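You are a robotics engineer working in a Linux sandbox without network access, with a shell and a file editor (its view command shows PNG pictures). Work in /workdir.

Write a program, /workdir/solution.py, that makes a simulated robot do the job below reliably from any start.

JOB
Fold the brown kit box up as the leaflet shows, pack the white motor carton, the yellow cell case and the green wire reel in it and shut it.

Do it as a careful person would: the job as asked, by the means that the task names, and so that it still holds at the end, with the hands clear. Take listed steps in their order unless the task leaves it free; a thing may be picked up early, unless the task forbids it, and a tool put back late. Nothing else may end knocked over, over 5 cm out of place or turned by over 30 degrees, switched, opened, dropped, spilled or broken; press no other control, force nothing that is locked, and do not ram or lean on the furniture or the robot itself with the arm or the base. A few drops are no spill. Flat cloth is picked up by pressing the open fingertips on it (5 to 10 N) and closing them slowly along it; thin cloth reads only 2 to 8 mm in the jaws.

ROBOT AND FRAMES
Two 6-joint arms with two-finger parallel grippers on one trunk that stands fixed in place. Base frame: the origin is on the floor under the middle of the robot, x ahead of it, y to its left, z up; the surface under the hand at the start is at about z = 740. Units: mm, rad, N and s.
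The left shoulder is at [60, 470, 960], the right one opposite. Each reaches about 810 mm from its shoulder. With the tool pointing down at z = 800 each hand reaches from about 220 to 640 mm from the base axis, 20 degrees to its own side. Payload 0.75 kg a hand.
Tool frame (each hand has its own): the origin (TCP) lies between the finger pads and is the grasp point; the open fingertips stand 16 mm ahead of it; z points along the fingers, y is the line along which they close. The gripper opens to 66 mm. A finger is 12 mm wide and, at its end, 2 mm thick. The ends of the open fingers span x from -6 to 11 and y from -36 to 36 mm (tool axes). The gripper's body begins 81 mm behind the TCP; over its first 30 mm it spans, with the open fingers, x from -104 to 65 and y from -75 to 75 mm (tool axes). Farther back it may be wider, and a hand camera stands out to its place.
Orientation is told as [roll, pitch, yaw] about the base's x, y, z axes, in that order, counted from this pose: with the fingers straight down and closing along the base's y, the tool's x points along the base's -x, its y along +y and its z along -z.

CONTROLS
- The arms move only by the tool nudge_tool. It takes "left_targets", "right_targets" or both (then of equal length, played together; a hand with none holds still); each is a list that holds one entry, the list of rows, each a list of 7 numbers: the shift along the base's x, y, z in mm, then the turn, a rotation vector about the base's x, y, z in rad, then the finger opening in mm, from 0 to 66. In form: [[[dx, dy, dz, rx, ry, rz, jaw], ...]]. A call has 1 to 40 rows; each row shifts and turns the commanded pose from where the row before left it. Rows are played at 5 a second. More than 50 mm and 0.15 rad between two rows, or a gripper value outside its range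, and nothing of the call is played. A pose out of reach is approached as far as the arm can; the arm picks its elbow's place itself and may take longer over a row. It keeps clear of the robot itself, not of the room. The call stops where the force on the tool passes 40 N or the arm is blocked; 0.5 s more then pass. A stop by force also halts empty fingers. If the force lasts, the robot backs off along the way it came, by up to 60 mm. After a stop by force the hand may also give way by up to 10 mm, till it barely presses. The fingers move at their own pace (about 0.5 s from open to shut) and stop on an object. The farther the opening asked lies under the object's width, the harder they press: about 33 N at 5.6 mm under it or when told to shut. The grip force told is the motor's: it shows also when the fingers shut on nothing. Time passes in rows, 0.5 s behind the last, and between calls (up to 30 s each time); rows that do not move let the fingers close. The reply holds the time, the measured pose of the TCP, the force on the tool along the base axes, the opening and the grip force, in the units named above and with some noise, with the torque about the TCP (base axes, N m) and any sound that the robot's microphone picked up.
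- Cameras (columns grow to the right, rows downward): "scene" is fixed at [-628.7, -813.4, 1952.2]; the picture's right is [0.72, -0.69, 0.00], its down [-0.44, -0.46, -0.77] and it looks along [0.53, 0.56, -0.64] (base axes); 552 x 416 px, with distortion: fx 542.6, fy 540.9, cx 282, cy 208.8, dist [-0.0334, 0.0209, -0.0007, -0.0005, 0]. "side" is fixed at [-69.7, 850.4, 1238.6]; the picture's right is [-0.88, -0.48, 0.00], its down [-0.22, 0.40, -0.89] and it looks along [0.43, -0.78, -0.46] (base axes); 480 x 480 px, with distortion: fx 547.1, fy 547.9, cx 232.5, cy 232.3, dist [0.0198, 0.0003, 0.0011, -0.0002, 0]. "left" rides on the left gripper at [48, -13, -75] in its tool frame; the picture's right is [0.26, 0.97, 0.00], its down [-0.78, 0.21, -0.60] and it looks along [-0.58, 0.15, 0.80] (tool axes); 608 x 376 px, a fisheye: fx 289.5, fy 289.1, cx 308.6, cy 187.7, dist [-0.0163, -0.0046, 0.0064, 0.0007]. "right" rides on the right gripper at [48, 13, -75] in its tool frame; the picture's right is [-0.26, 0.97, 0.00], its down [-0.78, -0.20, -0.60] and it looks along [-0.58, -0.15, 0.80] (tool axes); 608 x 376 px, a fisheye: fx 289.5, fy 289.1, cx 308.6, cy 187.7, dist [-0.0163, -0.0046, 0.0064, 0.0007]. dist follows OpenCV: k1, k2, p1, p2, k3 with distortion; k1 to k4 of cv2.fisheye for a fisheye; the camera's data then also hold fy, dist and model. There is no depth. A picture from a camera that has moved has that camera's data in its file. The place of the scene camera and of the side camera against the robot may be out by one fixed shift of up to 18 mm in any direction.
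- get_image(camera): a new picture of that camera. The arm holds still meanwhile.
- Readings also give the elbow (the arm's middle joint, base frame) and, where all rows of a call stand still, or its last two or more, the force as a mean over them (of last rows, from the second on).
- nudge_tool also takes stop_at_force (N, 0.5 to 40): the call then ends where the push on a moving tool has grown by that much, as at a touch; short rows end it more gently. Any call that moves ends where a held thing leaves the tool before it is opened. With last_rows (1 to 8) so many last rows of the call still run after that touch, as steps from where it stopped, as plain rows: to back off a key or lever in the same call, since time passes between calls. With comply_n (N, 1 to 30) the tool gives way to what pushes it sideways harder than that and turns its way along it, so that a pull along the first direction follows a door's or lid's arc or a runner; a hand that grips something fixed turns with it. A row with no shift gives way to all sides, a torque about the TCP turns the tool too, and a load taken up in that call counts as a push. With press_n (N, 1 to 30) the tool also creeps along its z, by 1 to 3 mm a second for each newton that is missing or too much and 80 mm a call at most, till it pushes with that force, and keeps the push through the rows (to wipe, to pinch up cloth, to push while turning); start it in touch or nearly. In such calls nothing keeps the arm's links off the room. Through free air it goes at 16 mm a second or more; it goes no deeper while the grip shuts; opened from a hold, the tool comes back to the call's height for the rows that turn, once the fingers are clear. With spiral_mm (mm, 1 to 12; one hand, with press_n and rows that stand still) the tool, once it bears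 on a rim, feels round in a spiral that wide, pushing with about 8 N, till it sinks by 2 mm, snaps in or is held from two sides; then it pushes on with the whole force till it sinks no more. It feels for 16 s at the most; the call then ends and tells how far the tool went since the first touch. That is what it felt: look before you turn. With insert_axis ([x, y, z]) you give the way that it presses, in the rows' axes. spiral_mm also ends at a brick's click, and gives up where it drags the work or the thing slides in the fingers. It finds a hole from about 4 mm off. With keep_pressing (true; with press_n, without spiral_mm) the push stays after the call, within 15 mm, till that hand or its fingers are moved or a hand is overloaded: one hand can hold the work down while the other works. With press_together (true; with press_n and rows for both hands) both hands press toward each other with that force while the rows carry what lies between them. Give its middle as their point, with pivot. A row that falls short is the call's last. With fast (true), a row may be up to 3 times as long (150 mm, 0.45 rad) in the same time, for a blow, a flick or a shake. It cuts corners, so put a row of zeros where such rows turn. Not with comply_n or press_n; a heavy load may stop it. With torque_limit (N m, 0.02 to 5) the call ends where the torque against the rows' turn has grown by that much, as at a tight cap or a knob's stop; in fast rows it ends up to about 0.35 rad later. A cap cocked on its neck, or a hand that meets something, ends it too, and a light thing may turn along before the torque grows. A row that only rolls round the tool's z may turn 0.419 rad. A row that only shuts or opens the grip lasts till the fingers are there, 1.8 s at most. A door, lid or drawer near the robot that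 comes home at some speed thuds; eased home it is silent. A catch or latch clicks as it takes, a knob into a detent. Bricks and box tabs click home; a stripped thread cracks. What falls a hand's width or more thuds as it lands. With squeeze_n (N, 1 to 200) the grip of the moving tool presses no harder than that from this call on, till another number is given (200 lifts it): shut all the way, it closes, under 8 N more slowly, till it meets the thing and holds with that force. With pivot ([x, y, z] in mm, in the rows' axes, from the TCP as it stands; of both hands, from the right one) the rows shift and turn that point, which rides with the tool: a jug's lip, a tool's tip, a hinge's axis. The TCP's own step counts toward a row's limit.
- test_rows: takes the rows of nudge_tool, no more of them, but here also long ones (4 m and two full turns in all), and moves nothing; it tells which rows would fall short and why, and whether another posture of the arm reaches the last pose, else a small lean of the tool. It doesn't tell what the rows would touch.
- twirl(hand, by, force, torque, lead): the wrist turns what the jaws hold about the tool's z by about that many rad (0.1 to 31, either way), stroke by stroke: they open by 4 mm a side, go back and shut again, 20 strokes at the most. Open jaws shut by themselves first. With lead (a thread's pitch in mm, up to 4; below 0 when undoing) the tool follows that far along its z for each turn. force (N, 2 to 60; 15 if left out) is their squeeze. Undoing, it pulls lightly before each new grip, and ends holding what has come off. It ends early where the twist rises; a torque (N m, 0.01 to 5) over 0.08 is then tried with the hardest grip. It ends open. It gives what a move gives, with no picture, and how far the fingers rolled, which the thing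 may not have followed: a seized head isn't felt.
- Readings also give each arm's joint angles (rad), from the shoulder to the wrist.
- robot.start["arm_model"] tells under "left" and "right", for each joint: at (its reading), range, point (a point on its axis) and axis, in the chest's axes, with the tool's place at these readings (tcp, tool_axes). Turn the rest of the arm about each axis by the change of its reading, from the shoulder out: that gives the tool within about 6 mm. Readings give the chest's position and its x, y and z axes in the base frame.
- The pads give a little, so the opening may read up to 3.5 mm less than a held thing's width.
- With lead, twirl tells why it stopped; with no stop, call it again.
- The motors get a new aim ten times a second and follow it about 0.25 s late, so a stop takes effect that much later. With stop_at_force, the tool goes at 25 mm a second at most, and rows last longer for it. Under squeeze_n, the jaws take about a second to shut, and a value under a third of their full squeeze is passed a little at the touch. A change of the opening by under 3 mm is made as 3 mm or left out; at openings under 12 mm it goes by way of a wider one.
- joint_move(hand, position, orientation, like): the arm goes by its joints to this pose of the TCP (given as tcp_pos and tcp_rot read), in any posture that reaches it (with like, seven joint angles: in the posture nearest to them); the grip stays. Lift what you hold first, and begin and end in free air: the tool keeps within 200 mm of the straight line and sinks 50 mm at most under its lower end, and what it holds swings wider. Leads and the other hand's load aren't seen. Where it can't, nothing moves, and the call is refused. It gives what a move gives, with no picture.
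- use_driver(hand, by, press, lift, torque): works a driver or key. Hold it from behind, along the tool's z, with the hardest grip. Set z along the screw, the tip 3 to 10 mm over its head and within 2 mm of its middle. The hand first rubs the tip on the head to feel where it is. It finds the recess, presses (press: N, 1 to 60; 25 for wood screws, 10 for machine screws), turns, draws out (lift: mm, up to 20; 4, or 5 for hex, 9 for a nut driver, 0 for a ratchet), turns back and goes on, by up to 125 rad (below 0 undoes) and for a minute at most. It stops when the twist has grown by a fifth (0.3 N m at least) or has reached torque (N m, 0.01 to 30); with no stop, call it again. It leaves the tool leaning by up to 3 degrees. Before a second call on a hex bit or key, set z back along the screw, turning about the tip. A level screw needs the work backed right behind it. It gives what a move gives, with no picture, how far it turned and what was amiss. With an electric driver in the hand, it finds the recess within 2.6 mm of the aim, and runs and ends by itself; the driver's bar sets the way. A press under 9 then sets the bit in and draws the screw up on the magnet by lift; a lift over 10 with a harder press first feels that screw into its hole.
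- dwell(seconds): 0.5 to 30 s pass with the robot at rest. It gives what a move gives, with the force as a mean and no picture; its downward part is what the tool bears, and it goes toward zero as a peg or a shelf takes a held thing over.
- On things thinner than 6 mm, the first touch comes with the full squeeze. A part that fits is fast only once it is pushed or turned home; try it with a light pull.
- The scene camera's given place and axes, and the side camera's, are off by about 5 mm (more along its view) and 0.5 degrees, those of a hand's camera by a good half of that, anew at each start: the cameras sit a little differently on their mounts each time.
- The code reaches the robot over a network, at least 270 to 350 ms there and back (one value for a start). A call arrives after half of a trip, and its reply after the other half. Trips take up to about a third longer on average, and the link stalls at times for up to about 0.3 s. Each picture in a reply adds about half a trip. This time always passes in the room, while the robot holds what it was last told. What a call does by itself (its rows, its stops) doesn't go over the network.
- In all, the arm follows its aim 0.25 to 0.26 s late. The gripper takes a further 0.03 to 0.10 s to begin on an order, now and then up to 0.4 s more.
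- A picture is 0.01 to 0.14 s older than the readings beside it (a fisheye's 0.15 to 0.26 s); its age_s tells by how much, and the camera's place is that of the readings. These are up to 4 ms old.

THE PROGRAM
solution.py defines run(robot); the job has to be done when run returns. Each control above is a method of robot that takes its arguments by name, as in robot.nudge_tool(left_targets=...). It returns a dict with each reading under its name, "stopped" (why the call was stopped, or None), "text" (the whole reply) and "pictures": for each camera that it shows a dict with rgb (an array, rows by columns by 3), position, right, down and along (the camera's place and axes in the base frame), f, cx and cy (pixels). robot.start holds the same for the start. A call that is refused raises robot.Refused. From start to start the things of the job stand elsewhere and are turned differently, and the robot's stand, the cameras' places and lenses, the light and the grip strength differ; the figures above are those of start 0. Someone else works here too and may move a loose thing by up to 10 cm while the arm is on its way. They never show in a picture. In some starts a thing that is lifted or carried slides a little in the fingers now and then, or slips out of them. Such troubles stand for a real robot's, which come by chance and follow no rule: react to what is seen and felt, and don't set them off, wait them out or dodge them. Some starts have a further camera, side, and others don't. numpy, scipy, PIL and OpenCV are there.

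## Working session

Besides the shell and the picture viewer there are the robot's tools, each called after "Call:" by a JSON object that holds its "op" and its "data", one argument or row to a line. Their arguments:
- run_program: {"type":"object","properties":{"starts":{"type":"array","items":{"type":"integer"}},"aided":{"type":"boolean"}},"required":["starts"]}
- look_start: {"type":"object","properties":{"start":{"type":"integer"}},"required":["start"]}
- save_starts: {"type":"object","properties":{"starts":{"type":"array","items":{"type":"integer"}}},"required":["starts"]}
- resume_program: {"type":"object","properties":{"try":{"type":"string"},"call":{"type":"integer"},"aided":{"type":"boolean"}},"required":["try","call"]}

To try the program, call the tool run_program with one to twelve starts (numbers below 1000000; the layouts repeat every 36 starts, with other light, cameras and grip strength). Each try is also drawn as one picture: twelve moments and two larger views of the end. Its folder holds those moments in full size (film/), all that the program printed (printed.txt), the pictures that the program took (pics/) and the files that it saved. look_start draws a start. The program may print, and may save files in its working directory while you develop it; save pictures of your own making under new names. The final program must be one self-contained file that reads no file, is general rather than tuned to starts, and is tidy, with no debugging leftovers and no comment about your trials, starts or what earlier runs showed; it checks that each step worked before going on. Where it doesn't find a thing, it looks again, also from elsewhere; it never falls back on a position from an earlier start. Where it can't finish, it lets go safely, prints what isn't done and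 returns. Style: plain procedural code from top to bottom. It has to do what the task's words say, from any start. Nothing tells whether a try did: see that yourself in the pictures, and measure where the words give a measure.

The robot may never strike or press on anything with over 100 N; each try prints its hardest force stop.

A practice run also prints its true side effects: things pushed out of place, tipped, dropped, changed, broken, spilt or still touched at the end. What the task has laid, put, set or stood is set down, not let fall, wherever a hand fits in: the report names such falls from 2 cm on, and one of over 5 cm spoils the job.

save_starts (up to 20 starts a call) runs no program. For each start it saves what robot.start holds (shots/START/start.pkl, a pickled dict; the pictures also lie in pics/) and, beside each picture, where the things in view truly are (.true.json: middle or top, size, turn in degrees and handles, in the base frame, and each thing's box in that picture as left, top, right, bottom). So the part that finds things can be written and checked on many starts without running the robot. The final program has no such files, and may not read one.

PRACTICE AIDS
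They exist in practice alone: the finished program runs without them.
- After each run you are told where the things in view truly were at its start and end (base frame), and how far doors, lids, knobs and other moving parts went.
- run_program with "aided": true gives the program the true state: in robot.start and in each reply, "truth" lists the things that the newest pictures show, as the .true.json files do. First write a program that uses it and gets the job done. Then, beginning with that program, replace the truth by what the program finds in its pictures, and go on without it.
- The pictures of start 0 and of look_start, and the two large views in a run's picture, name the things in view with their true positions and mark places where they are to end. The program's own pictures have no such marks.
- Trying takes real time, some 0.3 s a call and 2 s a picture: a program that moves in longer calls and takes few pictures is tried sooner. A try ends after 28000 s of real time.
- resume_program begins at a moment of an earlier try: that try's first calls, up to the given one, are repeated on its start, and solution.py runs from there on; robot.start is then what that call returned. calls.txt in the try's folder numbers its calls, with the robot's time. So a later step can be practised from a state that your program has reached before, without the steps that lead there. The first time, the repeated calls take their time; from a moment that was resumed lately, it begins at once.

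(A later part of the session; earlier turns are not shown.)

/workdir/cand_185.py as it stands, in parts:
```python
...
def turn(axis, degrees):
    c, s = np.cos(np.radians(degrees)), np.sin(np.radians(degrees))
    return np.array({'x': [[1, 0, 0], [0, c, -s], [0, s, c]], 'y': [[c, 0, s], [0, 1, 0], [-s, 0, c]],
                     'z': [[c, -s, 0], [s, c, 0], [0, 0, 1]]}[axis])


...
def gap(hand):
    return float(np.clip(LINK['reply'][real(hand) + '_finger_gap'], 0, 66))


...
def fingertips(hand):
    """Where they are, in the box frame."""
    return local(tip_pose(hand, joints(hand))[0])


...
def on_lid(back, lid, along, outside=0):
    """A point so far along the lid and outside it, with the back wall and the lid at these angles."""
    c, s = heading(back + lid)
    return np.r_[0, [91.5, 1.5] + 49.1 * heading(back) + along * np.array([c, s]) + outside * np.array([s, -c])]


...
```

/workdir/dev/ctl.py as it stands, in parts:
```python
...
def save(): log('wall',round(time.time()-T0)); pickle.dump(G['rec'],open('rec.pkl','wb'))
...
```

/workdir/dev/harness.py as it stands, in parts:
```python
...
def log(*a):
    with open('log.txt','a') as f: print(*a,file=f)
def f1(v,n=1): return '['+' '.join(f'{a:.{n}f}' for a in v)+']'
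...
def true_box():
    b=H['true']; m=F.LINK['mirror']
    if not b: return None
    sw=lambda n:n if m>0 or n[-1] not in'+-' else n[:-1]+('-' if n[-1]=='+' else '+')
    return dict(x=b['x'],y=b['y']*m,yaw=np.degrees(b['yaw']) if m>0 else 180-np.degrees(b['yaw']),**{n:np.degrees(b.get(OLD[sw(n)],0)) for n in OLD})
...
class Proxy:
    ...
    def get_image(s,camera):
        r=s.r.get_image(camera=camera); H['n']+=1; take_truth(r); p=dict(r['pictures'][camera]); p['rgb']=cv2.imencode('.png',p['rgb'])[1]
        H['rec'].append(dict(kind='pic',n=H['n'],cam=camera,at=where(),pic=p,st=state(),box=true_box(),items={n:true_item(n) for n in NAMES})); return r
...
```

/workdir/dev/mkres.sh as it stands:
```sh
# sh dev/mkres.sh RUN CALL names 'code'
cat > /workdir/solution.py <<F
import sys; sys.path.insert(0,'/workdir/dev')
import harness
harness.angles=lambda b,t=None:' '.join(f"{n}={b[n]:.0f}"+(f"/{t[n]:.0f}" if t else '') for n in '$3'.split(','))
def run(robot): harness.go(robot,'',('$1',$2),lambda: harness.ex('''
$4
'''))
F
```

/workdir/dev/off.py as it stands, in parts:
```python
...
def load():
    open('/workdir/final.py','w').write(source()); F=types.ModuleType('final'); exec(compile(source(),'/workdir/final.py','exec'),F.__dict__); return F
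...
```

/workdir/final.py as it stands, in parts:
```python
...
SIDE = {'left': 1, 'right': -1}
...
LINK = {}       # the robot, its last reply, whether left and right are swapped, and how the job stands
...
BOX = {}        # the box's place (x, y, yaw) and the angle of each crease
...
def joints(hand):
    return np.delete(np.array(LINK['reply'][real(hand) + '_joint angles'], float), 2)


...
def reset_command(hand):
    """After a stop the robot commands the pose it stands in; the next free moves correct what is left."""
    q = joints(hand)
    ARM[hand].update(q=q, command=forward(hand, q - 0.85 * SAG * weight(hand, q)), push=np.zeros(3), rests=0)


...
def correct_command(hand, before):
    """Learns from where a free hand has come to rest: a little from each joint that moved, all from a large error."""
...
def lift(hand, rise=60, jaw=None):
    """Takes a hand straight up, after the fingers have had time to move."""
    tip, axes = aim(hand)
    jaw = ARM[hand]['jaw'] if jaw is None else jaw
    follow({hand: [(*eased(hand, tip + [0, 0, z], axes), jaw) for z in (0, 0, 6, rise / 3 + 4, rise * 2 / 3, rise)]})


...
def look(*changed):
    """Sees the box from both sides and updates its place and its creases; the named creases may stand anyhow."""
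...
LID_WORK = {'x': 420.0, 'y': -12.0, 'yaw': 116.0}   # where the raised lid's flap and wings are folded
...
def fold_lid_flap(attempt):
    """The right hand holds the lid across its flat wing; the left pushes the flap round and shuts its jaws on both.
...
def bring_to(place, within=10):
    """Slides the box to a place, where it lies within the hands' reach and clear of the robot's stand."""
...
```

```bash
cd /workdir; sed -n 1,135p dev/harness.py; ls runs/186_start152 | head; ls runs/186_start152/*.pkl 2>/dev/null | head -80 | xargs -n1 basename | tr '\n' ' '
```

```text
"""dev wrapper round the final program: logging, truth, resume. MODE: 'truth' replaces what look() finds."""
import sys,pickle,glob,copy,time,traceback; sys.path.insert(0,'/workdir/dev')
import numpy as np, cv2, off, boxm
F=off.load(); H=dict(n=0,rec=[],true=None,items={},pics=0); T0=time.time()
NAMES={'wire reel':'green wire reel','motor carton':'white motor carton','cell case':'yellow cell case'}
OLD={n:n.replace('front ear','fear').replace('back ear','bear') for n in list(F.PANELS)[1:]}
def log(*a):
    with open('log.txt','a') as f: print(*a,file=f)
def f1(v,n=1): return '['+' '.join(f'{a:.{n}f}' for a in v)+']'
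def state(): return copy.deepcopy(dict(ARM={h:{k:v for k,v in a.items() if k!='brightest'} for h,a in F.ARM.items()},BOX=F.BOX,ITEM=F.ITEM,mirror=F.LINK['mirror'],true=H['true'],items=H['items'],off=H.get('off'),seen=F.LINK.get('seen')))
def true_box():
    b=H['true']; m=F.LINK['mirror']
    if not b: return None
    sw=lambda n:n if m>0 or n[-1] not in'+-' else n[:-1]+('-' if n[-1]=='+' else '+')
    return dict(x=b['x'],y=b['y']*m,yaw=np.degrees(b['yaw']) if m>0 else 180-np.degrees(b['yaw']),**{n:np.degrees(b.get(OLD[sw(n)],0)) for n in OLD})
def true_item(n):
    t=H['items'].get(n); m=F.LINK['mirror']; return t and np.array([t['centre'][0],t['centre'][1]*m,t['yaw']*m,t['centre'][2],t['tilt']])
def fresh(n): return OLD[n if F.LINK['mirror']>0 or n[-1] not in'+-' else n[:-1]+('-' if n[-1]=='+' else '+')] in H['fresh']
def take_truth(r):
    if 'truth' in r:
        T={t['name']:t for t in r['truth']}; H['true']=boxm.box_from_truth(T,H['true']); H['T']=T; H.setdefault('fresh',set()).update(k for k,v in boxm.TN.items() if 'brown kit box '+v in T)
        H['items'].update({n:T[m] for n,m in NAMES.items() if m in T})
def where():
    f=[x for x in traceback.extract_stack() if x.filename.endswith('final.py') and x.name not in('call','follow','travel','lift','work','take_picture','both_pictures','<lambda>','<listcomp>','both')]
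    return (f[-1].name+':'+str(f[-1].lineno)) if f else '-'
class Proxy:
    def __init__(s,robot): s.r=robot; s.start=robot.start; s.Refused=robot.Refused
    def nudge_tool(s,**kw):
        k=H.get('split'); keys=[a for a in kw if a.endswith('_targets')]; n=len(kw[keys[0]][0])
        if not k or any(x.name in('travel','pin','lift') for x in traceback.extract_stack()[-5:]): return s.one(**kw)
        text=''
        for i in range(0,n,k):
            r=s.one(**{**kw,**{a:[kw[a][0][i:i+k]] for a in keys}}); text+=r['text']; s.get_image(H.get('cam','scene')); t=true_box(); log('      row',min(i+k,n),f1([t['x'],t['y'],t['yaw']%360]),angles(t))
            if r['stopped']: break
        return {**r,'text':text}
    def one(s,**kw):
        try: r=s.r.nudge_tool(**kw)
        except s.Refused as e: H['n']+=1; log(H['n'],where(),'REFUSED',str(e)[:200]); raise
        H['n']+=1; F.LINK['reply']=r; out=[]; tb=true_box() if 0 else F.BOX; B=F.turn('z',tb.get('yaw',0))
        for h in F.SIDE:
            if F.real(h)+'_targets' in kw:
                p,R=F.tip_pose(h,F.joints(h)); a,Ra=F.aim(h); f=np.array(r[F.real(h)+'_force'])*[1,F.LINK['mirror'],1]
                out.append(f"{h[0]} {f1(F.local(p) if F.BOX else p)} d{f1((p-a)@B)} r{f1(np.degrees(F.rotvec(R@Ra.T))@B)} F{f1(f@B,0)} g{F.gap(h)}")
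        extra=[l for l in r['text'].split('\n') if l and not l.startswith(('t:','left_','right_','chest','left joints','right joints','stop'))]
        free=any(x.name=='travel' for x in traceback.extract_stack()[-6:])
        log(H['n'],('go ' if free else '')+where(),' | '.join(out),(r['stopped'] or '')[:90],extra or '')
        H['rec'].append(dict(kind='move',n=H['n'],free=free,at=where(),r={k:v for k,v in r.items() if k not in('pictures','truth')},hands=[h for h in F.SIDE if F.real(h)+'_targets' in kw],st=state())); return r
    def test_rows(s,**kw):
        r=s.r.test_rows(**kw); H['n']+=1
        if r.get('heard'): log(H['n'],'HEARD in test',r['heard'])
        if 'fall short' in r['text']: log(H['n'],where(),'TEST',r['text'][:300])
        elif not H.get('shown'): H['shown']=1; log('test says',r['text'][:300])
        return r
    def dwell(s,**kw): H['n']+=1; return s.r.dwell(**kw)
    def get_image(s,camera):
        r=s.r.get_image(camera=camera); H['n']+=1; take_truth(r); p=dict(r['pictures'][camera]); p['rgb']=cv2.imencode('.png',p['rgb'])[1]
        H['rec'].append(dict(kind='pic',n=H['n'],cam=camera,at=where(),pic=p,st=state(),box=true_box(),items={n:true_item(n) for n in NAMES})); return r
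def angles(b,t=None): return ' '.join(f"{OLD[n]}={b[n]:.0f}"+(f"/{t[n]:.0f}"+'?'*(not fresh(n)) if t else '') for n in OLD if abs(b[n])>3 or t and abs(t[n])>3)
def checkpoint():
    H['rec'].append(dict(kind='mark',n=H['n'],st=state(),bright={h:F.ARM[h]['brightest'] for h in F.SIDE} if not any(x['kind']=='mark' for x in H['rec']) else None,r={k:v for k,v in F.LINK['reply'].items() if k not in('pictures','truth')}))
def install(mode):
    look0,cal0,solve0,find0=F.look,F.calibrate,F.solve_calibration,F.find_item
    def look(*c):
        before=dict(F.BOX); seen=dict(F.LINK['seen']); H['fresh']=set(); v=look0(*c); t=true_box(); b=F.BOX
        H['rec'].append(dict(kind='look',n=H['n'],before=before,after=dict(b),changed=c,true=t,fresh=[n for n in OLD if fresh(n)],seen=seen))
        if t:
            log(H['n'],'LOOK',c,f1([t['x'],t['y'],t['yaw']%360]),'err',f1([b['x']-t['x'],b['y']-t['y'],F.wrapped(b['yaw']-t['yaw'])]),angles(b,t))
            if 'truth' in mode:
                o=H.get('off',np.zeros(2)); e=np.array([b['x']-t['x'],b['y']-t['y']])-o; b.update({n:t[n] for n in OLD if fresh(n)})
                if np.abs(e).max()>5 or abs(F.wrapped(b['yaw']-t['yaw']))>2: log('   LOOK pose replaced'); b.update(x=t['x']+o[0],y=t['y']+o[1],yaw=t['yaw'])
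                F.LINK['seen']=dict(b)
        else: log(H['n'],'LOOK',c,f1([b['x'],b['y'],b['yaw']%360]),angles(b))
        checkpoint(); return v
    def solve(views):
        r=solve0(views); t=true_box(); b=F.BOX
        log(H['n'],'CAL',len(views),' '.join(f'{h[0]}{m:.1f}' for h,m in r),'err',t and f1([b['x']-t['x'],b['y']-t['y'],F.wrapped(b['yaw']-t['yaw'])]))
        if t: H['off']=np.array([b['x']-t['x'],b['y']-t['y']])
        for h in F.SIDE: c=F.ARM[h]['calibration']; log('   ',h,f1(c[:6]*1000),f1(c[6:9]),f1(c[9:]*1000))
        return r
    def find(view,name,*a):
        p,s=find0(view,name,*a); t=true_item(name)
        if a: log(H['n'],'ITEM',name,f1(p),f'{s:.2f}','true',t is not None and f1(t))
        return p,s
    def glance(h):
        b0=dict(F.BOX)
        try: glance0(h)
        finally:
            t=true_box(); b=F.BOX; o=H.get('off',np.zeros(2))
            log(H['n'],'GLANCE',h,'moved',f1([b[k]-b0[k] for k in('x','y','yaw')]),'err',t and f1([b['x']-t['x']-o[0],b['y']-t['y']-o[1],F.wrapped(b['yaw']-t['yaw'])]))
    glance0=F.glance; F.glance=glance
    F.look,F.solve_calibration,F.find_item=look,solve,find
def go(robot,mode='',run=None,then=None):
    """run: folder number to resume from (at the robot's current call); then: what to do instead of F.run"""
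    install(mode); P=Proxy(robot); take_truth(robot.start)
    try:
        if robot.start['t']>0 and run:
            rec=pickle.load(open(glob.glob(f"/workdir/runs/{run[0]}_start{__import__(chr(111)+chr(115)).getcwd().split(chr(116))[-1]}/rec.pkl")[0],'rb')); marks=[x for x in rec if x['kind']=='mark']; x=[x for x in marks if x['n']==run[1]][-1]; st=x['st']
            F.LINK.update(robot=P,reply=x['r'],heard='',packed=False,pressed=False,lever=1,mirror=st['mirror']); F.ARM.update(st['ARM']); F.BOX.update(st['BOX']); F.ITEM.update(st['ITEM']); H.update(n=run[1],true=st['true'],items=st['items'],off=st['off']); F.LINK['seen']=st['seen']
            for h in F.SIDE: F.ARM[h]['brightest']=marks[0]['bright'][h]
            checkpoint(); then()
        elif then: F.LINK.update(robot=P,reply=robot.start,heard='',packed=False,pressed=False,lever=1); F.take_over(1); then()
        else: F.run(P)
    except F.Trouble as e: log('TROUBLE',e); print('trouble',e)
    except Exception: log(traceback.format_exc()); raise
    finally: log('wall',round(time.time()-T0),'t',F.LINK['reply']['t']); pickle.dump(H['rec'],open('rec.pkl','wb'))
def T(tag,names=('front','top','inner','front ear+','front ear-'),cam='scene'):
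    F.LINK['robot'].get_image(cam); t=true_box(); log('   T',tag,f1([t['x'],t['y'],t['yaw']%360]),' '.join(f'{t[n]:.0f}' for n in names))
def ex(code): F.__dict__.update(T=T,H=H,log=log,checkpoint=checkpoint,f1=f1,true_box=true_box); exec(compile(code,'final.py','exec'),F.__dict__)
calls.txt
film
film.png
log.txt
pics
printed.txt
rec.pkl
solution.py
rec.pkl 
```

```bash
cd /workdir; sed -n '/^def poses_between/,/^def pose(/p' cand_185.py; python - <<'E'
from PIL import Image
import glob
d='/workdir/runs/185_start152/pics/'
fs=[f for f in sorted(glob.glob(d+'*.png')) if int(f.split('/')[-1][:3]) in (416,417,446,447,495,496,542,543)]
print(fs)
W=Image.new('RGB',(608*2,376*4))
for k,f in enumerate(fs[:8]): W.paste(Image.open(f).convert('RGB'),(608*(k%2),376*(k//2)))
W.save('/tmp/v.png')
E
```

```text
def poses_between(start, goal, step=6):
    """The box's places along a slide to the goal."""
    shift = {'x': goal['x'] - start['x'], 'y': goal['y'] - start['y'], 'yaw': wrapped(goal['yaw'] - start['yaw'])}
    count = int((np.hypot(shift['x'], shift['y']) + 2 * abs(shift['yaw'])) / step) + 1
    return [{key: start[key] + k * shift[key] for key in shift} for k in np.linspace(0, 1, count + 1)[1:]]


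def match_score(views, box, name):
    """How well the edges of a panel and of those that hang on it show.

    Flat edges count less, as shadows look like them; so do a closed front wall, which the bare ears resemble, and a
    folded flap, which the lid's own end resembles. A side or ear near the angle that it was bent to has a head start,
    since the table's edge may pass for its edge.
    """
    family, score = [name], 12 * (('side' in name or 'ear' in name) and abs(box[name] - BOX[name]) < 12)
    for other, panel in PANELS.items():
        family += [other] * (panel[0] in family)
    own = np.isin(MARK_PANEL, [list(PANELS).index(member) for member in family])
    for view in views:
        search = edge_search(view, box, 1.5)
        matches = search['match'].max(1).clip(0, 1.4 - 0.4 * search['flat']) - 0.55
        score += matches @ (own[search['keep']] * np.minimum(search['facing'] / 0.25, 1) ** 2)
    doubted_from, share = {'front': (80, 0.4), 'flap': (45, 0.55)}.get(name, (0, 1))
    return score * (share if box[name] > doubted_from else 1)


def likely_folds(views, box, name):
    """How a crease may stand; the front wall's three creases go together, as do back wall, lid and wings."""
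    if name == 'front':
        names = 'front', 'top', 'inner'
        keys = [(0, 0, 0), (0, 1, 15), (15, 15, 40), (44, 52, 58), (52, 38, 78), (90, 86, 94)]
    elif name == 'back':
        names = 'back', 'lid', 'wing+', 'wing-'
        sprung = {(min(box['wing+'], most), min(box['wing-'], most)) for most in (25, 180)}
        keys = [(*key, *wings) for key in ((0, 0), (18, 8), (33, 12), (41, 16), (45, 28), (48, 40), (65, 42))
                for wings in sprung] + [(90, lid, 88, 88) for lid in (56, 71, 80, 90) if LINK['packed']]
    else:
        return [{**box, name: angle} for angle in np.arange(-48.0 if 'ear' in name else 0.0, 97, 3)]
    guesses = [{**box, **dict(zip(names, key))} for key in keys]
    if name == 'back':      # a lid that stands elsewhere than thought draws the whole box aside
        guesses = [fit_box(views, guess, {'x': 10, 'y': 10}, (14, 7))[0] for guess in guesses]
    return [fit_box(views, guess, dict.fromkeys(names, 4), (10, 6, 3))[0] for guess in guesses]


def locate(views):
    """The box where it should be, else on its way there, else anywhere near; and the share of its edges that show."""
    steps = sorted(np.mgrid[-100:101:50, -100:101:50, -22:23:22].reshape(3, -1).T, key=np.linalg.norm)
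    around = [{key: BOX[key] + change for key, change in zip(('x', 'y', 'yaw'), step)} for step in steps]
    best = BOX, 0
    for place in around[:1] + poses_between(BOX, LINK['seen'], 30) + around[1:]:
        box, _, found, count = fit_box(views, {**BOX, **place}, {'x': 20, 'y': 20, 'yaw': 6}, (24, 12, 6, 3))
        best = max(best, (box, found / (count + 10)), key=lambda fit: fit[1])
        if best[1] > 0.83:
            break
    return best


def look(*changed):
    """Sees the box from both sides and updates its place and its creases; the named creases may stand anyhow."""
    further = [(90, 290)] if 'flap' in changed else []  # the raised lid's flap stands close to the robot
    for stands in ([(45,), *further, (90,)] if changed else [(90,)], [(20,), (60,), *further, (90,)]):
        views = []
        for stand in stands:
            travel({hand: post(hand, *stand) for hand in SIDE})
            views += [filtered(take_picture(hand)) for hand in SIDE]
        box = locate(views)[0]
        for name in changed:
            box = max(likely_folds(views, box, name), key=lambda guess: match_score(views, guess, name))
        creases = [name for name in list(PANELS)[1:] if box[name] != BOX[name] or name in (*changed, 'back')]
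        spread = {'x': 10, 'y': 10, 'yaw': 3, **{name: 2 for name in creases if abs(box[name]) > 20}}
        box, _, found, count = fit_box(views, box, spread, (6, 3))
        if found > 0.75 * count:
            LINK['seen'] = dict(box)
            BOX.update(box)
            return
    raise Trouble('the box is not to be seen')


def glance(hand):
    """Corrects the box's place from where this hand stands."""
    box, _, found, count = fit_box([filtered(take_picture(hand))], BOX, {'x': 6, 'y': 6, 'yaw': 1}, (16, 8, 4, 3))
    if found < 0.7 * count:
        raise Trouble('the box is not where it was')
    BOX.update(box)


# ---------------------------------------------------------------- folding

WORK = {'x': 408.0, 'y': 64.0, 'yaw': 180.0}        # where the side walls and the lid are raised
FRONT_WORK = {'x': 432.0, 'y': 42.0, 'yaw': 180.0}  # where the ears are folded and the front wall is rolled
LID_WORK = {'x': 420.0, 'y': -12.0, 'yaw': 116.0}   # where the raised lid's flap and wings are folded
TRAY = {'x': 454.0, 'y': 15.0, 'yaw': 90.0}         # where the tray is packed and shut, its lid toward the robot

# For each flap: the hand that bends it and its lean, a point of its crease, its outward heading, its length, and
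# the place and the lean of the other hand, which holds the blank down.
FLAPS = {'side+': ('right', (-90, 4), (86.5, 56), 0, 49, (-60, -20), (90, 36, -50)),
         'side-': ('left', (90, 8), (-86.5, -66), 180, 49, (54, 10), (-90, 34, -45)),
         'inner': ('left', (180, 3), (0, -147.4), -90, 45.6, (0, 25), (-90, 35, -82))}

# The grips on the tray's walls: the hand, its place and its lean, and the wall's thickness.
GRIPS = {'upright': ('left', (50, -88), (180, 4), 10), 'front': ('left', (50, -88), (180, 26), 10),
         'side+': ('left', (86.5, -30), (-90, 20), 3), 'side-': ('right', (-86.5, -30), (-90, 20), 3)}


def pose(tip, axes, jaw, push=(0, 0, 0), at=TIP):
['/workdir/runs/185_start152/pics/417_left.png', '/workdir/runs/185_start152/pics/543_left.png']
```

```bash
cd /workdir; cat > /tmp/x4.py <<'E'
LINK['reply']={**LINK['reply'],**LINK['robot'].start}
for h in SIDE: reset_command(h)
for h in SIDE: lift(h,5); correct_command(h,joints(h))
look('back','wing+')
H['cam']='scene'
for attempt in range(3):
    if attempt: bring_to(LID_WORK,7)
    H['split']=3
    log('ATTEMPT',attempt,LINK['lever'])
    fold_lid_flap(attempt)
    H['split']=0
    look('back','flap')
    if BOX['flap']>86: break
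E
sh dev/mkres.sh 186 586 back,lid,flap "exec(open('/tmp/x4.py').read())"
```

```text
(no output)
```

Call:
{"op": "resume_program", "data": {
  "try": "185_start152",
  "call": 417,
  "aided": true
}}

```text
start 152: the program ran to its end; ended at 899 s after 92 calls; force stops 0; side effects: none; picture: runs/187_start152/film.png
truly, at the start (base frame, mm): brown kit box middle [441.0, 72.0, 741.0], turned 174.0 degrees; white motor carton middle [570.0, 294.0, 755.0], turned 59.0 degrees; brown kit box inside top [441.0, 70.0, 743.0], turned 174.0 degrees; yellow cell case middle [561.0, -455.0, 751.0], turned -21.0 degrees; green wire reel middle [534.0, 426.0, 754.0], turned -53.0 degrees; brown kit box right back ear middle [319.0, -32.0, 741.0], turned to 0.0 degrees (shut 90.0, open 0.0); brown kit box right lid wing middle [317.0, -147.0, 741.0], turned to 0.0 degrees (shut 90.0, open 0.0); brown kit box back wall middle [429.0, -44.0, 741.0], turned to -0.0 degrees (shut 90.0, open 0.0); brown kit box lid middle [418.0, -154.0, 741.0], turned to 0.0 degrees (shut 90.0, open 0.0); brown kit box right side middle [330.0, 83.0, 741.0], turned to 0.0 degrees (shut 90.0, open 0.0); brown kit box right front ear middle [343.0, 200.0, 741.0], turned to -0.0 degrees (shut 90.0, open 0.0); brown kit box lid flap middle [407.0, -260.0, 741.0], turned to 0.0 degrees (shut 90.0, open 0.0); brown kit box left back ear middle [540.0, -55.0, 741.0], turned to 0.0 degrees (shut 90.0, open 0.0); brown kit box left lid wing middle [518.0, -168.0, 741.0], turned to 0.0 degrees (shut 90.0, open 0.0); brown kit box wall top middle [456.0, 215.0, 741.0], turned to -0.0 degrees (shut 90.0, open 0.0); brown kit box front wall middle [453.0, 188.0, 741.0],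 turned to -0.0 degrees (shut 90.0, open 0.0)
truly, at the end (base frame, mm): brown kit box middle [430.0, -15.0, 741.0], turned 115.0 degrees; white motor carton middle [437.0, 370.0, 755.0], turned 0.0 degrees; brown kit box inside top [428.0, -16.0, 743.0], turned 115.0 degrees; yellow cell case middle [561.0, -455.0, 751.0], turned -21.0 degrees; green wire reel middle [534.0, 426.0, 754.0], turned -53.0 degrees; brown kit box left lid wing middle [315.0, -181.0, 851.0], turned to 0.1 degrees (shut 90.0, open 0.0); brown kit box lid flap middle [250.0, -100.0, 930.0], turned to 99.0 degrees (shut 90.0, open 0.0); brown kit box lid middle [273.0, -89.0, 848.0], turned to 17.2 degrees (shut 90.0, open 0.0); brown kit box left back ear middle [374.0, -106.0, 765.0], turned to 88.6 degrees (shut 90.0, open 0.0); brown kit box left side middle [466.0, -93.0, 766.0], turned to 91.3 degrees (shut 90.0, open 0.0); brown kit box right side middle [393.0, 63.0, 766.0], turned to 91.0 degrees (shut 90.0, open 0.0); brown kit box right front ear middle [486.0, 74.0, 766.0], turned to 89.6 degrees (shut 90.0, open 0.0); brown kit box back wall middle [330.0, -62.0, 758.0], turned to 41.7 degrees (shut 90.0, open 0.0); brown kit box right lid wing middle [249.0, -3.0, 861.0], turned to 72.6 degrees (shut 90.0, open 0.0); brown kit box wall top middle [510.0, 23.0, 791.0], turned to 85.9 degrees (shut 90.0, open 0.0); brown kit box left front ear middle [534.0, -29.0, 765.0], turned to 89.6 degrees (shut 90.0, open 0.0)
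truly, parts that move: brown kit box right back ear turns from 90 (shut) to 0 (open) degrees: 0 at the start, -74.4 to 154.4 on the way, 87.8 at the end; brown kit box right lid wing turns from 90 (shut) to 0 (open) degrees: 0 at the start, 0 to 128.4 on the way, 72.6 at the end; brown kit box back wall turns from 90 (shut) to 0 (open) degrees: -0 at the start, -2.2 to 45.7 on the way, 41.7 at the end; brown kit box lid turns from 90 (shut) to 0 (open) degrees: 0 at the start, -1.1 to 40 on the way, 17.2 at the end; brown kit box right side turns from 90 (shut) to 0 (open) degrees: 0 at the start, 0 to 159.7 on the way, 91 at the end; brown kit box right front ear turns from 90 (shut) to 0 (open) degrees: -0 at the start, -74.4 to 154.4 on the way, 89.6 at the end; brown kit box lid flap turns from 90 (shut) to 0 (open) degrees: 0 at the start, 0 to 166.4 on the way, 99 at the end; brown kit box left back ear turns from 90 (shut) to 0 (open) degrees: 0 at the start, -73.2 to 155.4 on the way, 88.6 at the end
```

```bash
cd /workdir; cp cand_185.py solution.py; grep -v " go " $(ls -d runs/* | tail -1)/log.txt | sed 's/r\[[^]]*\]//g' | cut -c1-175 | head -120
```

```text
test says every row is in reach
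588 <module>:2 l [278.1 -127.8 266.7] d[-0.8 -2.5 -3.4]  F[1 2 -3] g65.6  
590 <module>:2 r [-225.6 122.4 266.4] d[-3.9 -1.2 -4.3]  F[0 -2 -2] g66.0  
598 LOOK ('back', 'wing+') [423.9 -13.7 116.1] err [-2.1 0.4 0.2] back=41/41 lid=16/16 flap=0/1
ATTEMPT 0 1
602 pinch_wing:1206 r [-108.0 190.0 130.0] d[-56.0 12.1 -6.0]  F[-2 -6 -6] g66.0  
      row 3 [423.9 -13.7 116.1] back=41 lid=16 flap=1
604 pinch_wing:1206 r [-52.9 188.9 130.4] d[-0.9 11.0 -5.6]  F[-1 -6 -7] g66.0  
      row 6 [423.9 -13.7 116.1] back=41 lid=16 flap=1
606 pinch_wing:1206 r [-51.2 177.2 136.6] d[0.8 -0.7 0.6]  F[-1 2 -5] g34.7  
      row 9 [423.9 -13.7 116.1] back=41 lid=16 flap=1
608 pinch_wing:1206 r [-50.7 176.4 137.4] d[1.3 -1.4 1.4]  F[-0 -1 -1] g2.0  
      row 12 [425.3 -12.7 116.2] back=45 lid=17 flap=1
610 pinch_wing:1206 r [-50.8 175.5 138.0] d[1.2 -2.4 2.0]  F[-0 -1 0] g2.0  
      row 15 [426.1 -12.8 116.0] back=45 lid=17 flap=1
615 push:1240 l [-44.3 234.3 211.2] d[-0.3 31.4 19.5]  F[-14 6 -0] g0.0 | r [-50.8 175.2 139.3] d[1.2 -2.7 3.3]  F[-0 -2 -0] g2.0  
      row 3 [427.4 -12.4 116.0] back=45 lid=16 flap=1
617 push:1240 l [-44.0 227.2 214.2] d[-0.0 24.2 22.4]  F[-15 7 -1] g0.0 | r [-50.9 174.6 139.2] d[1.1 -3.2 3.1]  F[1 -2 -3] g2.0  
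      row 6 [426.6 -13.1 115.9] back=46 lid=16 flap=4
619 push:1240 l [-44.1 220.8 216.5] d[-0.1 17.8 24.8]  F[-13 8 -1] g8.5 | r [-50.7 175.7 139.5] d[1.3 -2.1 3.5]  F[0 -4 1] g2.0  
      row 9 [423.8 -16.0 115.3] back=46 lid=19 flap=17
621 push:1240 l [-44.6 216.7 216.6] d[-0.6 13.8 24.8]  F[-11 9 -1] g18.7 | r [-50.7 175.7 139.5] d[1.3 -2.1 3.5]  F[-1 -7 1] g2.4  
      row 12 [423.2 -16.6 115.2] back=45 lid=20 flap=26
623 push:1240 l [-44.6 216.3 215.6] d[-0.6 13.3 23.8]  F[-11 11 2] g27.2 | r [-50.6 175.9 139.9] d[1.4 -2.0 3.9]  F[-0 -5 -1] g2.4  
      row 15 [421.8 -17.0 115.4] back=44 lid=22 flap=31
625 push:1240 l [-43.6 208.6 206.4] d[0.4 5.7 14.6]  F[-5 5 4] g36.0 | r [-50.2 176.7 140.2] d[1.8 -1.2 4.2]  F[-0 -5 -5] g2.0  
      row 18 [422.5 -15.0 115.7] back=45 lid=19 flap=62
627 push:1240 l [-44.8 207.0 201.7] d[-0.8 4.1 9.9]  F[-3 5 6] g38.8 | r [-50.4 175.9 141.4] d[1.6 -2.0 5.4]  F[-0 -2 -4] g2.0  
      row 21 [424.0 -14.6 115.6] back=45 lid=19 flap=75
630 push:1240 l [-44.1 199.8 184.5] d[-18.1 11.4 20.1]  F[-3 2 6] g39.1 | r [-50.4 175.0 141.8] d[1.6 -2.9 5.8]  F[0 -4 -7] g2.0  
      row 3 [428.6 -12.7 115.7] back=45 lid=16 flap=119
632 push:1240 l [-34.0 194.2 175.8] d[-8.0 5.8 11.4]  F[-12 5 2] g39.1 | r [-50.4 174.0 142.3] d[1.6 -3.9 6.3]  F[1 2 -4] g2.0  
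      row 6 [429.3 -12.4 115.8] back=45 lid=16 flap=137
634 push:1240 l [-28.6 183.9 174.5] d[-2.6 -4.5 10.1]  F[-12 4 -0] g33.3 | r [-50.7 174.8 140.0] d[1.3 -3.0 4.0]  F[0 -2 2] g2.0  
      row 9 [429.4 -13.9 115.6] back=45 lid=16 flap=132
636 push:1240 l [-26.6 188.5 171.5] d[-0.6 0.0 7.1]  F[-1 -0 6] g21.4 | r [-50.4 175.0 138.8] d[1.6 -2.9 2.8]  F[1 1 1] g2.0  
      row 12 [428.9 -13.7 115.3] back=45 lid=17 flap=147
638 push:1240 l [-26.7 190.6 167.9] d[-0.7 2.2 3.5]  F[10 -3 1] g9.2 | r [-50.7 174.9 138.1] d[1.3 -2.9 2.1]  F[-1 0 2] g2.0  
      row 15 [429.9 -14.8 115.2] back=45 lid=17 flap=166
640 push:1240 l [-26.8 190.4 167.3] d[-0.8 2.0 3.0]  F[9 -3 0] g9.2 | r [-50.7 174.9 138.1] d[1.3 -2.9 2.1]  F[-0 1 1] g2.0  
      row 18 [429.9 -14.8 115.2] back=45 lid=17 flap=166
644 fold_lid_flap:1262 l [-26.5 187.6 170.9] d[17.5 -20.9 -63.2]  F[-9 3 -1] g25.5  
      row 3 [429.9 -14.8 115.2] back=44 lid=17 flap=142
646 fold_lid_flap:1262 l [-26.0 181.7 170.4] d[18.0 -26.8 -63.7]  F[-8 3 -2] g48.3  
      row 6 [429.7 -14.9 115.2] back=44 lid=17 flap=111
648 fold_lid_flap:1262 l [-27.9 178.3 175.5] d[16.1 -30.1 -58.6]  F[11 -3 -0] g65.6  
      row 9 [429.7 -14.9 115.2] back=44 lid=17 flap=99
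650 fold_lid_flap:1262 l [-36.0 180.2 182.5] d[8.0 -28.3 -51.7]  F[11 -4 -1] g65.6  
      row 12 [429.7 -14.9 115.2] back=44 lid=17 flap=99
652 fold_lid_flap:1262 l [-41.9 201.4 224.3] d[2.1 -7.1 -9.8]  F[0 -1 -4] g65.6  
      row 15 [429.7 -14.9 115.2] back=44 lid=17 flap=99
654 fold_lid_flap:1262 l [-42.7 208.7 239.2] d[1.3 0.2 5.1]  F[7 -2 -2] g65.6  
      row 16 [429.7 -14.9 115.2] back=44 lid=17 flap=99
657 fold_lid_flap:1263 r [-50.6 176.1 137.1] d[97.4 -1.8 1.1]  F[0 -0 1] g56.1  
      row 3 [429.6 -15.0 115.2] back=42 lid=17 flap=99
659 fold_lid_flap:1263 r [-121.4 176.5 134.5] d[26.6 -1.4 -1.5]  F[2 6 4] g56.1  
      row 6 [429.6 -15.0 115.2] back=42 lid=17 flap=99
661 fold_lid_flap:1263 r [-147.6 177.4 134.3] d[0.4 -0.5 -1.7]  F[2 5 3] g56.1  
      row 7 [429.6 -15.0 115.2] back=42 lid=17 flap=99
664 fold_lid_flap:1265 l [-43.9 209.6 305.0] d[0.1 1.2 0.9]  F[14 -4 -4] g65.6  
666 fold_lid_flap:1265 r [-149.4 175.9 204.8] d[-1.4 -2.0 -1.2]  F[0 1 -4] g56.1  
678 LOOK ('back', 'flap') [429.7 -15.1 115.2] err [-1.6 0.7 0.3] back=40/42 lid=20/17 flap=93/99
wall 345 t 897.5
```

```bash
cd /workdir; python - <<'E'
from PIL import Image
import glob,json,numpy as np
d='/workdir/runs/185_start152/'
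W=Image.new('RGB',(1400,700))
for k,f in enumerate(('09_926s.png','10_1034s.png')): W.paste(Image.open(d+'film/'+f).convert('RGB').crop((150,130,400,380)).resize((700,700),Image.LANCZOS).point(lambda v:min(255,int(255*(v/255)**0.6))),(700*k,0))
W.save('/tmp/v.png')
print([f.split('/')[-1] for f in sorted(glob.glob(d+'pics/*.png'))][-45:])
for f in sorted(glob.glob(d+'pics/*.json'))[4:34]:
    g=f.replace('185_','186_')
    try: a,b=json.load(open(f)),json.load(open(g)); print(f[-14:],np.round(np.array(a['position'])-b['position'],1),end=' ')
    except Exception as e: print(f[-14:],'-',end=' ')
E
```

```text
['418_right.png', '430_left.png', '431_right.png', '434_left.png', '435_right.png', '456_left.png', '457_right.png', '460_left.png', '461_right.png', '484_left.png', '485_right.png', '488_left.png', '489_right.png', '492_left.png', '493_right.png', '505_left.png', '506_right.png', '509_left.png', '510_right.png', '535_left.png', '536_right.png', '539_left.png', '540_right.png', '543_left.png', '544_right.png', '556_left.png', '557_right.png', '560_left.png', '561_right.png', '584_left.png', '585_right.png', '588_left.png', '589_right.png', '592_left.png', '593_right.png', '605_left.png', '606_right.png', '609_left.png', '610_right.png', '633_left.png', '634_right.png', '637_left.png', '638_right.png', '641_left.png', '642_right.png']
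/003_left.json [0. 0. 0.] 004_right.json [0. 0. 0.] 008_right.json [-0.2 -1.2  0.3] /011_left.json [-0.9  0.2 -0.4] /015_left.json [-0.5  0.3 -0.2] /018_left.json [-0.6  0.1 -0.2] /022_left.json [-0.3  0.2 -0.9] /026_left.json [0.2 0.8 0.5] /029_left.json [ 0.5  0.  -0.7] /033_left.json [-0.4  0.2  0.6] /037_left.json [-0.7 -0.5 -0.7] /040_left.json [-0.6 -0.1 -0.9] /044_left.json [-0.3  0.1  0.9] /048_left.json [ 0.4 -0.4 -0.3] 051_right.json [ 0.4  0.5 -0.3] 055_right.json [ 0.5  0.8 -0.5] 059_right.json [ 0.   0.5 -0.8] 062_right.json [ 0.3 -0.2 -0.8] 066_right.json [-0.3  0.1 -0.2] 069_right.json [-0.6  1.  -0.4] 073_right.json [ 0.3 -0.4 -0.3] 076_right.json [ 0.3 -0.3  0.4] 080_right.json [ 0.8  0.6 -0.2] /085_left.json [-0.2 -0.4 -0.4] /102_left.json [-0.4  0.2 -1.3] 104_right.json - /117_left.json [-0.5  0.1  1. ] 118_right.json [-0.6 -0.5  0.5] /131_left.json [ 0.6 -0.3  0.8] 132_right.json [-0.3  0.6 -0.2] 
```

View /tmp/v.png

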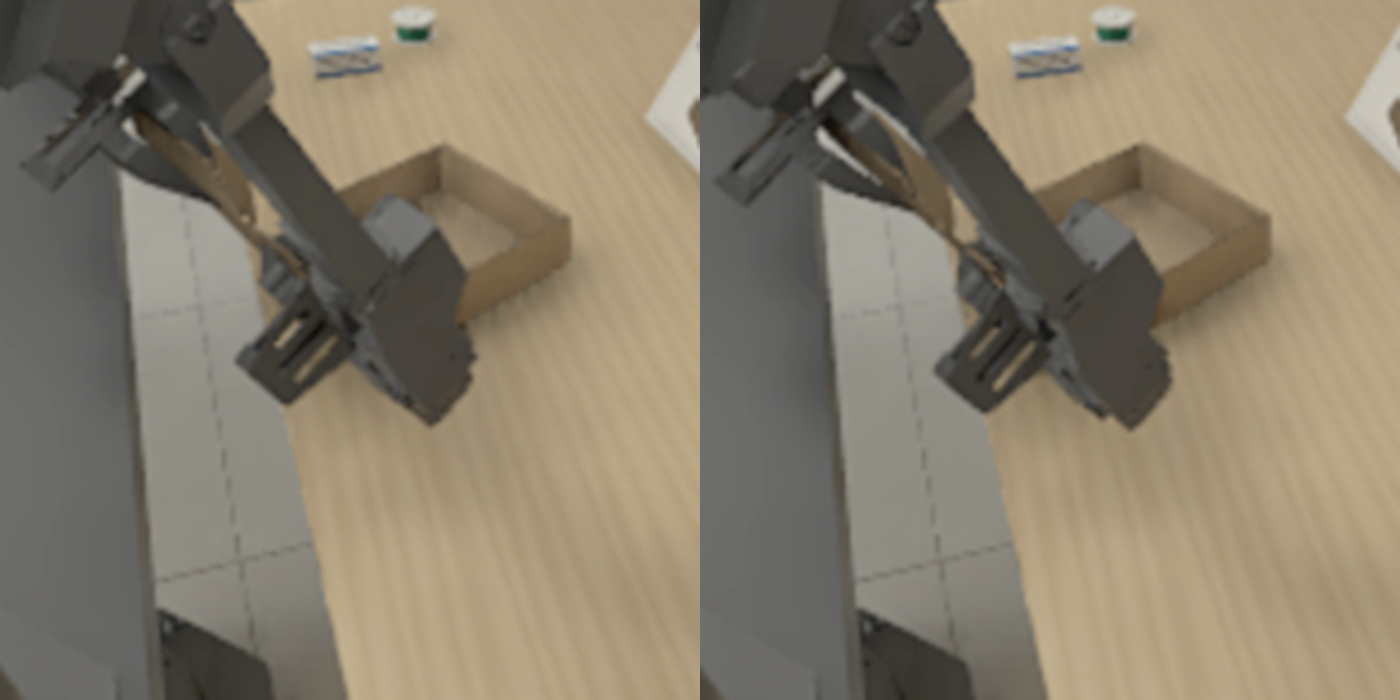

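```bash
cd /workdir; sed -n '/^def take_picture/,/^def cut_blank/p;/^def make_view/,/^def filtered/p' cand_185.py; cat > /tmp/recon.py <<'E'
import sys,pickle,json,glob; sys.path.insert(0,'/workdir/dev')
import numpy as np, off
from PIL import Image
F=off.load()
rec=pickle.load(open('/workdir/runs/186_start152/rec.pkl','rb'))
marks=[x for x in rec if x['kind']=='mark']; x=[m for m in marks if m['n']==586][-1]; st=x['st']
print(json.load(open('/workdir/runs/185_start152/pics/456_left.json')).keys())
p=[r for r in rec if r['kind']=='pic'][-1]; print(p['pic'].keys())
print({k:round(float(v),1) for k,v in st['BOX'].items()})
E
python /tmp/recon.py; sed -n 1,40p dev/off.py; cat > /tmp/x5.py <<'E'
LINK['reply']={**LINK['reply'],**LINK['robot'].start}
for h in SIDE: reset_command(h)
def rep(tag):
    for c in ('scene','left','right'): LINK['robot'].get_image(c)
    t=true_box(); o=H['off']; BOX.update({n:t[n] for n in ('back','lid','flap','yaw')},x=t['x']+o[0],y=t['y']+o[1])
    R=turn('x',BOX['back']+BOX['lid'])
    log(tag,f1([t[k] for k in ('x','y','yaw','back','lid','flap')]),*[(h,f1((fingertips(h)-on_lid(BOX['back'],BOX['lid'],0))@R-[0,173,0]),gap(h),LINK['reply'][h+'_force']) for h in SIDE])
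rep('arc end')
E
sh dev/mkres.sh 186 586 back,lid,flap "exec(open('/tmp/x5.py').read())"
```

```text
def take_picture(hand):
    return make_view(hand, call('get_image', camera=real(hand))['pictures'][real(hand)])


# ---------------------------------------------------------------- the box as a model of hinged panels

def cut_blank():
def make_view(hand, picture):
    """A picture with its camera's true pose."""
    flip = np.diag([1, LINK['mirror'], 1])
    place, axes = nominal_mount(hand)
    tool = flip @ np.array([picture['right'], picture['down'], picture['along']]).T @ axes.T
    q = inverse(hand, flip @ picture['position'] - tool @ place, tool, ARM[hand]['q'])
    eye, axes = camera_pose(hand, q, ARM[hand]['calibration'])
    return {'hand': hand, 'q': q, 'eye': eye, 'axes': axes, 'rgb': picture['rgb'], 'dist': np.array(picture['dist']),
            'focal': (picture['f'], picture['fy']), 'centre': (picture['cx'], picture['cy'])}


def filtered(view):
dict_keys(['position', 'right', 'down', 'along', 'f', 'cx', 'cy', 'fy', 'dist', 'model', 'age_s'])
dict_keys(['position', 'right', 'down', 'along', 'f', 'cx', 'cy', 'fy', 'dist', 'model', 'age_s', 'rgb'])
{'front': 91.0, 'top': 82.0, 'inner': 96.7, 'back': 42.9, 'lid': 10.0, 'flap': 0.0, 'side+': 92.0, 'front ear+': 90.2, 'back ear+': 89.7, 'wing+': 69.1, 'side-': 91.4, 'front ear-': 90.0, 'back ear-': 87.9, 'wing-': 0.1, 'x': 420.9, 'y': -15.1, 'yaw': 116.4}
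"""offline helpers: loads the parts of the final program as module F"""
import sys,types,glob,pickle,os,time; sys.path.insert(0,'/workdir/dev')
import numpy as np, cv2, cam
np.set_printoptions(precision=2,suppress=True,linewidth=170)
def source(): return ''.join(open(f).read() for f in sorted(glob.glob('/workdir/src/p*.py')))
def load():
    open('/workdir/final.py','w').write(source()); F=types.ModuleType('final'); exec(compile(source(),'/workdir/final.py','exec'),F.__dict__); return F
def overlay(F,view,rgb,box,k=2):
    im=cv2.resize(rgb[:,:,::-1],None,fx=k,fy=k,interpolation=cv2.INTER_CUBIC); s=F.edge_search(view,box,1.5)
    for p,m in zip(s['pixels'],s['match'].max(1)): cv2.circle(im,tuple(np.int32(((p+.5)*k-.5)*8)),10,(0,255,0) if m>.6 else (0,0,255),-1,cv2.LINE_AA,3)
    return im[::-1,::-1].copy()
def sheet(ims,c,path='/workdir/m.png'):
    ims=list(ims)+[0*ims[0]]*(-len(ims)%c); cv2.imwrite(path,np.vstack([np.hstack(ims[i:i+c]) for i in range(0,len(ims),c)]))
```

Call:
{"op": "resume_program", "data": {
  "try": "185_start152",
  "call": 473,
  "aided": true
}}

```text
start 152: the program ran to its end; ended at 928 s after 3 calls; force stops 0; side effects: kit box lid is still touched; kit box flap is still touched; picture: runs/188_start152/film.png
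truly, at the start (base frame, mm): brown kit box middle [441.0, 72.0, 741.0], turned 174.0 degrees; white motor carton middle [570.0, 294.0, 755.0], turned 59.0 degrees; brown kit box inside top [441.0, 70.0, 743.0], turned 174.0 degrees; yellow cell case middle [561.0, -455.0, 751.0], turned -21.0 degrees; green wire reel middle [534.0, 426.0, 754.0], turned -53.0 degrees; brown kit box right back ear middle [319.0, -32.0, 741.0], turned to 0.0 degrees (shut 90.0, open 0.0); brown kit box right lid wing middle [317.0, -147.0, 741.0], turned to 0.0 degrees (shut 90.0, open 0.0); brown kit box back wall middle [429.0, -44.0, 741.0], turned to -0.0 degrees (shut 90.0, open 0.0); brown kit box lid middle [418.0, -154.0, 741.0], turned to 0.0 degrees (shut 90.0, open 0.0); brown kit box right side middle [330.0, 83.0, 741.0], turned to 0.0 degrees (shut 90.0, open 0.0); brown kit box right front ear middle [343.0, 200.0, 741.0], turned to -0.0 degrees (shut 90.0, open 0.0); brown kit box lid flap middle [407.0, -260.0, 741.0], turned to 0.0 degrees (shut 90.0, open 0.0); brown kit box left back ear middle [540.0, -55.0, 741.0], turned to 0.0 degrees (shut 90.0, open 0.0); brown kit box left lid wing middle [518.0, -168.0, 741.0], turned to 0.0 degrees (shut 90.0, open 0.0); brown kit box wall top middle [456.0, 215.0, 741.0], turned to -0.0 degrees (shut 90.0, open 0.0); brown kit box front wall middle [453.0, 188.0, 741.0], turned to -0.0 degrees (shut 90.0, open 0.0)
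truly, at the end (base frame, mm): brown kit box middle [434.0, -20.0, 743.0], turned 114.0 degrees; white motor carton middle [437.0, 370.0, 755.0], turned 0.0 degrees; yellow cell case middle [561.0, -455.0, 751.0], turned -21.0 degrees; green wire reel middle [534.0, 426.0, 754.0], turned -53.0 degrees; brown kit box lid flap middle [236.0, -104.0, 949.0], turned to 14.4 degrees (shut 90.0, open 0.0); brown kit box left lid wing middle [320.0, -179.0, 859.0], turned to 0.1 degrees (shut 90.0, open 0.0); brown kit box lid middle [280.0, -87.0, 854.0], turned to 16.7 degrees (shut 90.0, open 0.0); brown kit box right lid wing middle [257.0, 0.0, 864.0], turned to 72.6 degrees (shut 90.0, open 0.0); brown kit box left back ear middle [377.0, -109.0, 768.0], turned to 88.5 degrees (shut 90.0, open 0.0); brown kit box back wall middle [334.0, -64.0, 761.0], turned to 44.6 degrees (shut 90.0, open 0.0); brown kit box right back ear middle [328.0, -3.0, 766.0], turned to 87.7 degrees (shut 90.0, open 0.0); brown kit box left side middle [469.0, -98.0, 770.0], turned to 91.3 degrees (shut 90.0, open 0.0); brown kit box right side middle [398.0, 59.0, 766.0], turned to 91.0 degrees (shut 90.0, open 0.0); brown kit box wall top middle [514.0, 17.0, 793.0], turned to 86.0 degrees (shut 90.0, open 0.0); brown kit box inner wall middle [511.0, 15.0, 769.0], turned to 93.2 degrees (shut 90.0, open 0.0); brown kit box front wall middle [517.0, 18.0, 768.0], turned to 89.4 degrees (shut 90.0, open 0.0)
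truly, parts that move: brown kit box right back ear turns from 90 (shut) to 0 (open) degrees: 0 at the start, 0 to 88 on the way, 87.7 at the end; brown kit box right lid wing turns from 90 (shut) to 0 (open) degrees: 0 at the start, 0 to 72.7 on the way, 72.6 at the end; brown kit box back wall turns from 90 (shut) to 0 (open) degrees: -0 at the start, -0 to 45.4 on the way, 44.6 at the end; brown kit box lid turns from 90 (shut) to 0 (open) degrees: 0 at the start, 0 to 19.8 on the way, 16.7 at the end; brown kit box right side turns from 90 (shut) to 0 (open) degrees: 0 at the start, 0 to 91 on the way, 91 at the end; brown kit box right front ear turns from 90 (shut) to 0 (open) degrees: -0 at the start, -0 to -0 on the way, -0 at the end; brown kit box lid flap turns from 90 (shut) to 0 (open) degrees: 0 at the start, 0 to 79.1 on the way, 14.4 at the end; brown kit box left back ear turns from 90 (shut) to 0 (open) degrees: 0 at the start, 0 to 88.7 on the way, 88.5 at the end
```

```bash
cd /workdir; cp cand_185.py solution.py; cat $(ls -d runs/* | tail -1)/log.txt | cut -c1-300; ls $(ls -d runs/* | tail -1)/pics | tail
```

```text
arc end [433.6 -19.7 113.7 44.9 16.7 10.2] ('left', '[-25.0 -24.3 -1.1]', 5.8, [0.3, -3.6, 0.0]) ('right', '[-51.5 -57.0 2.5]', 2.0, [-1.1, 1.0, 0.9])
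wall 41 t 926.3
524_scene.json
524_scene.png
525_left.json
525_left.png
526_right.json
526_right.png
```

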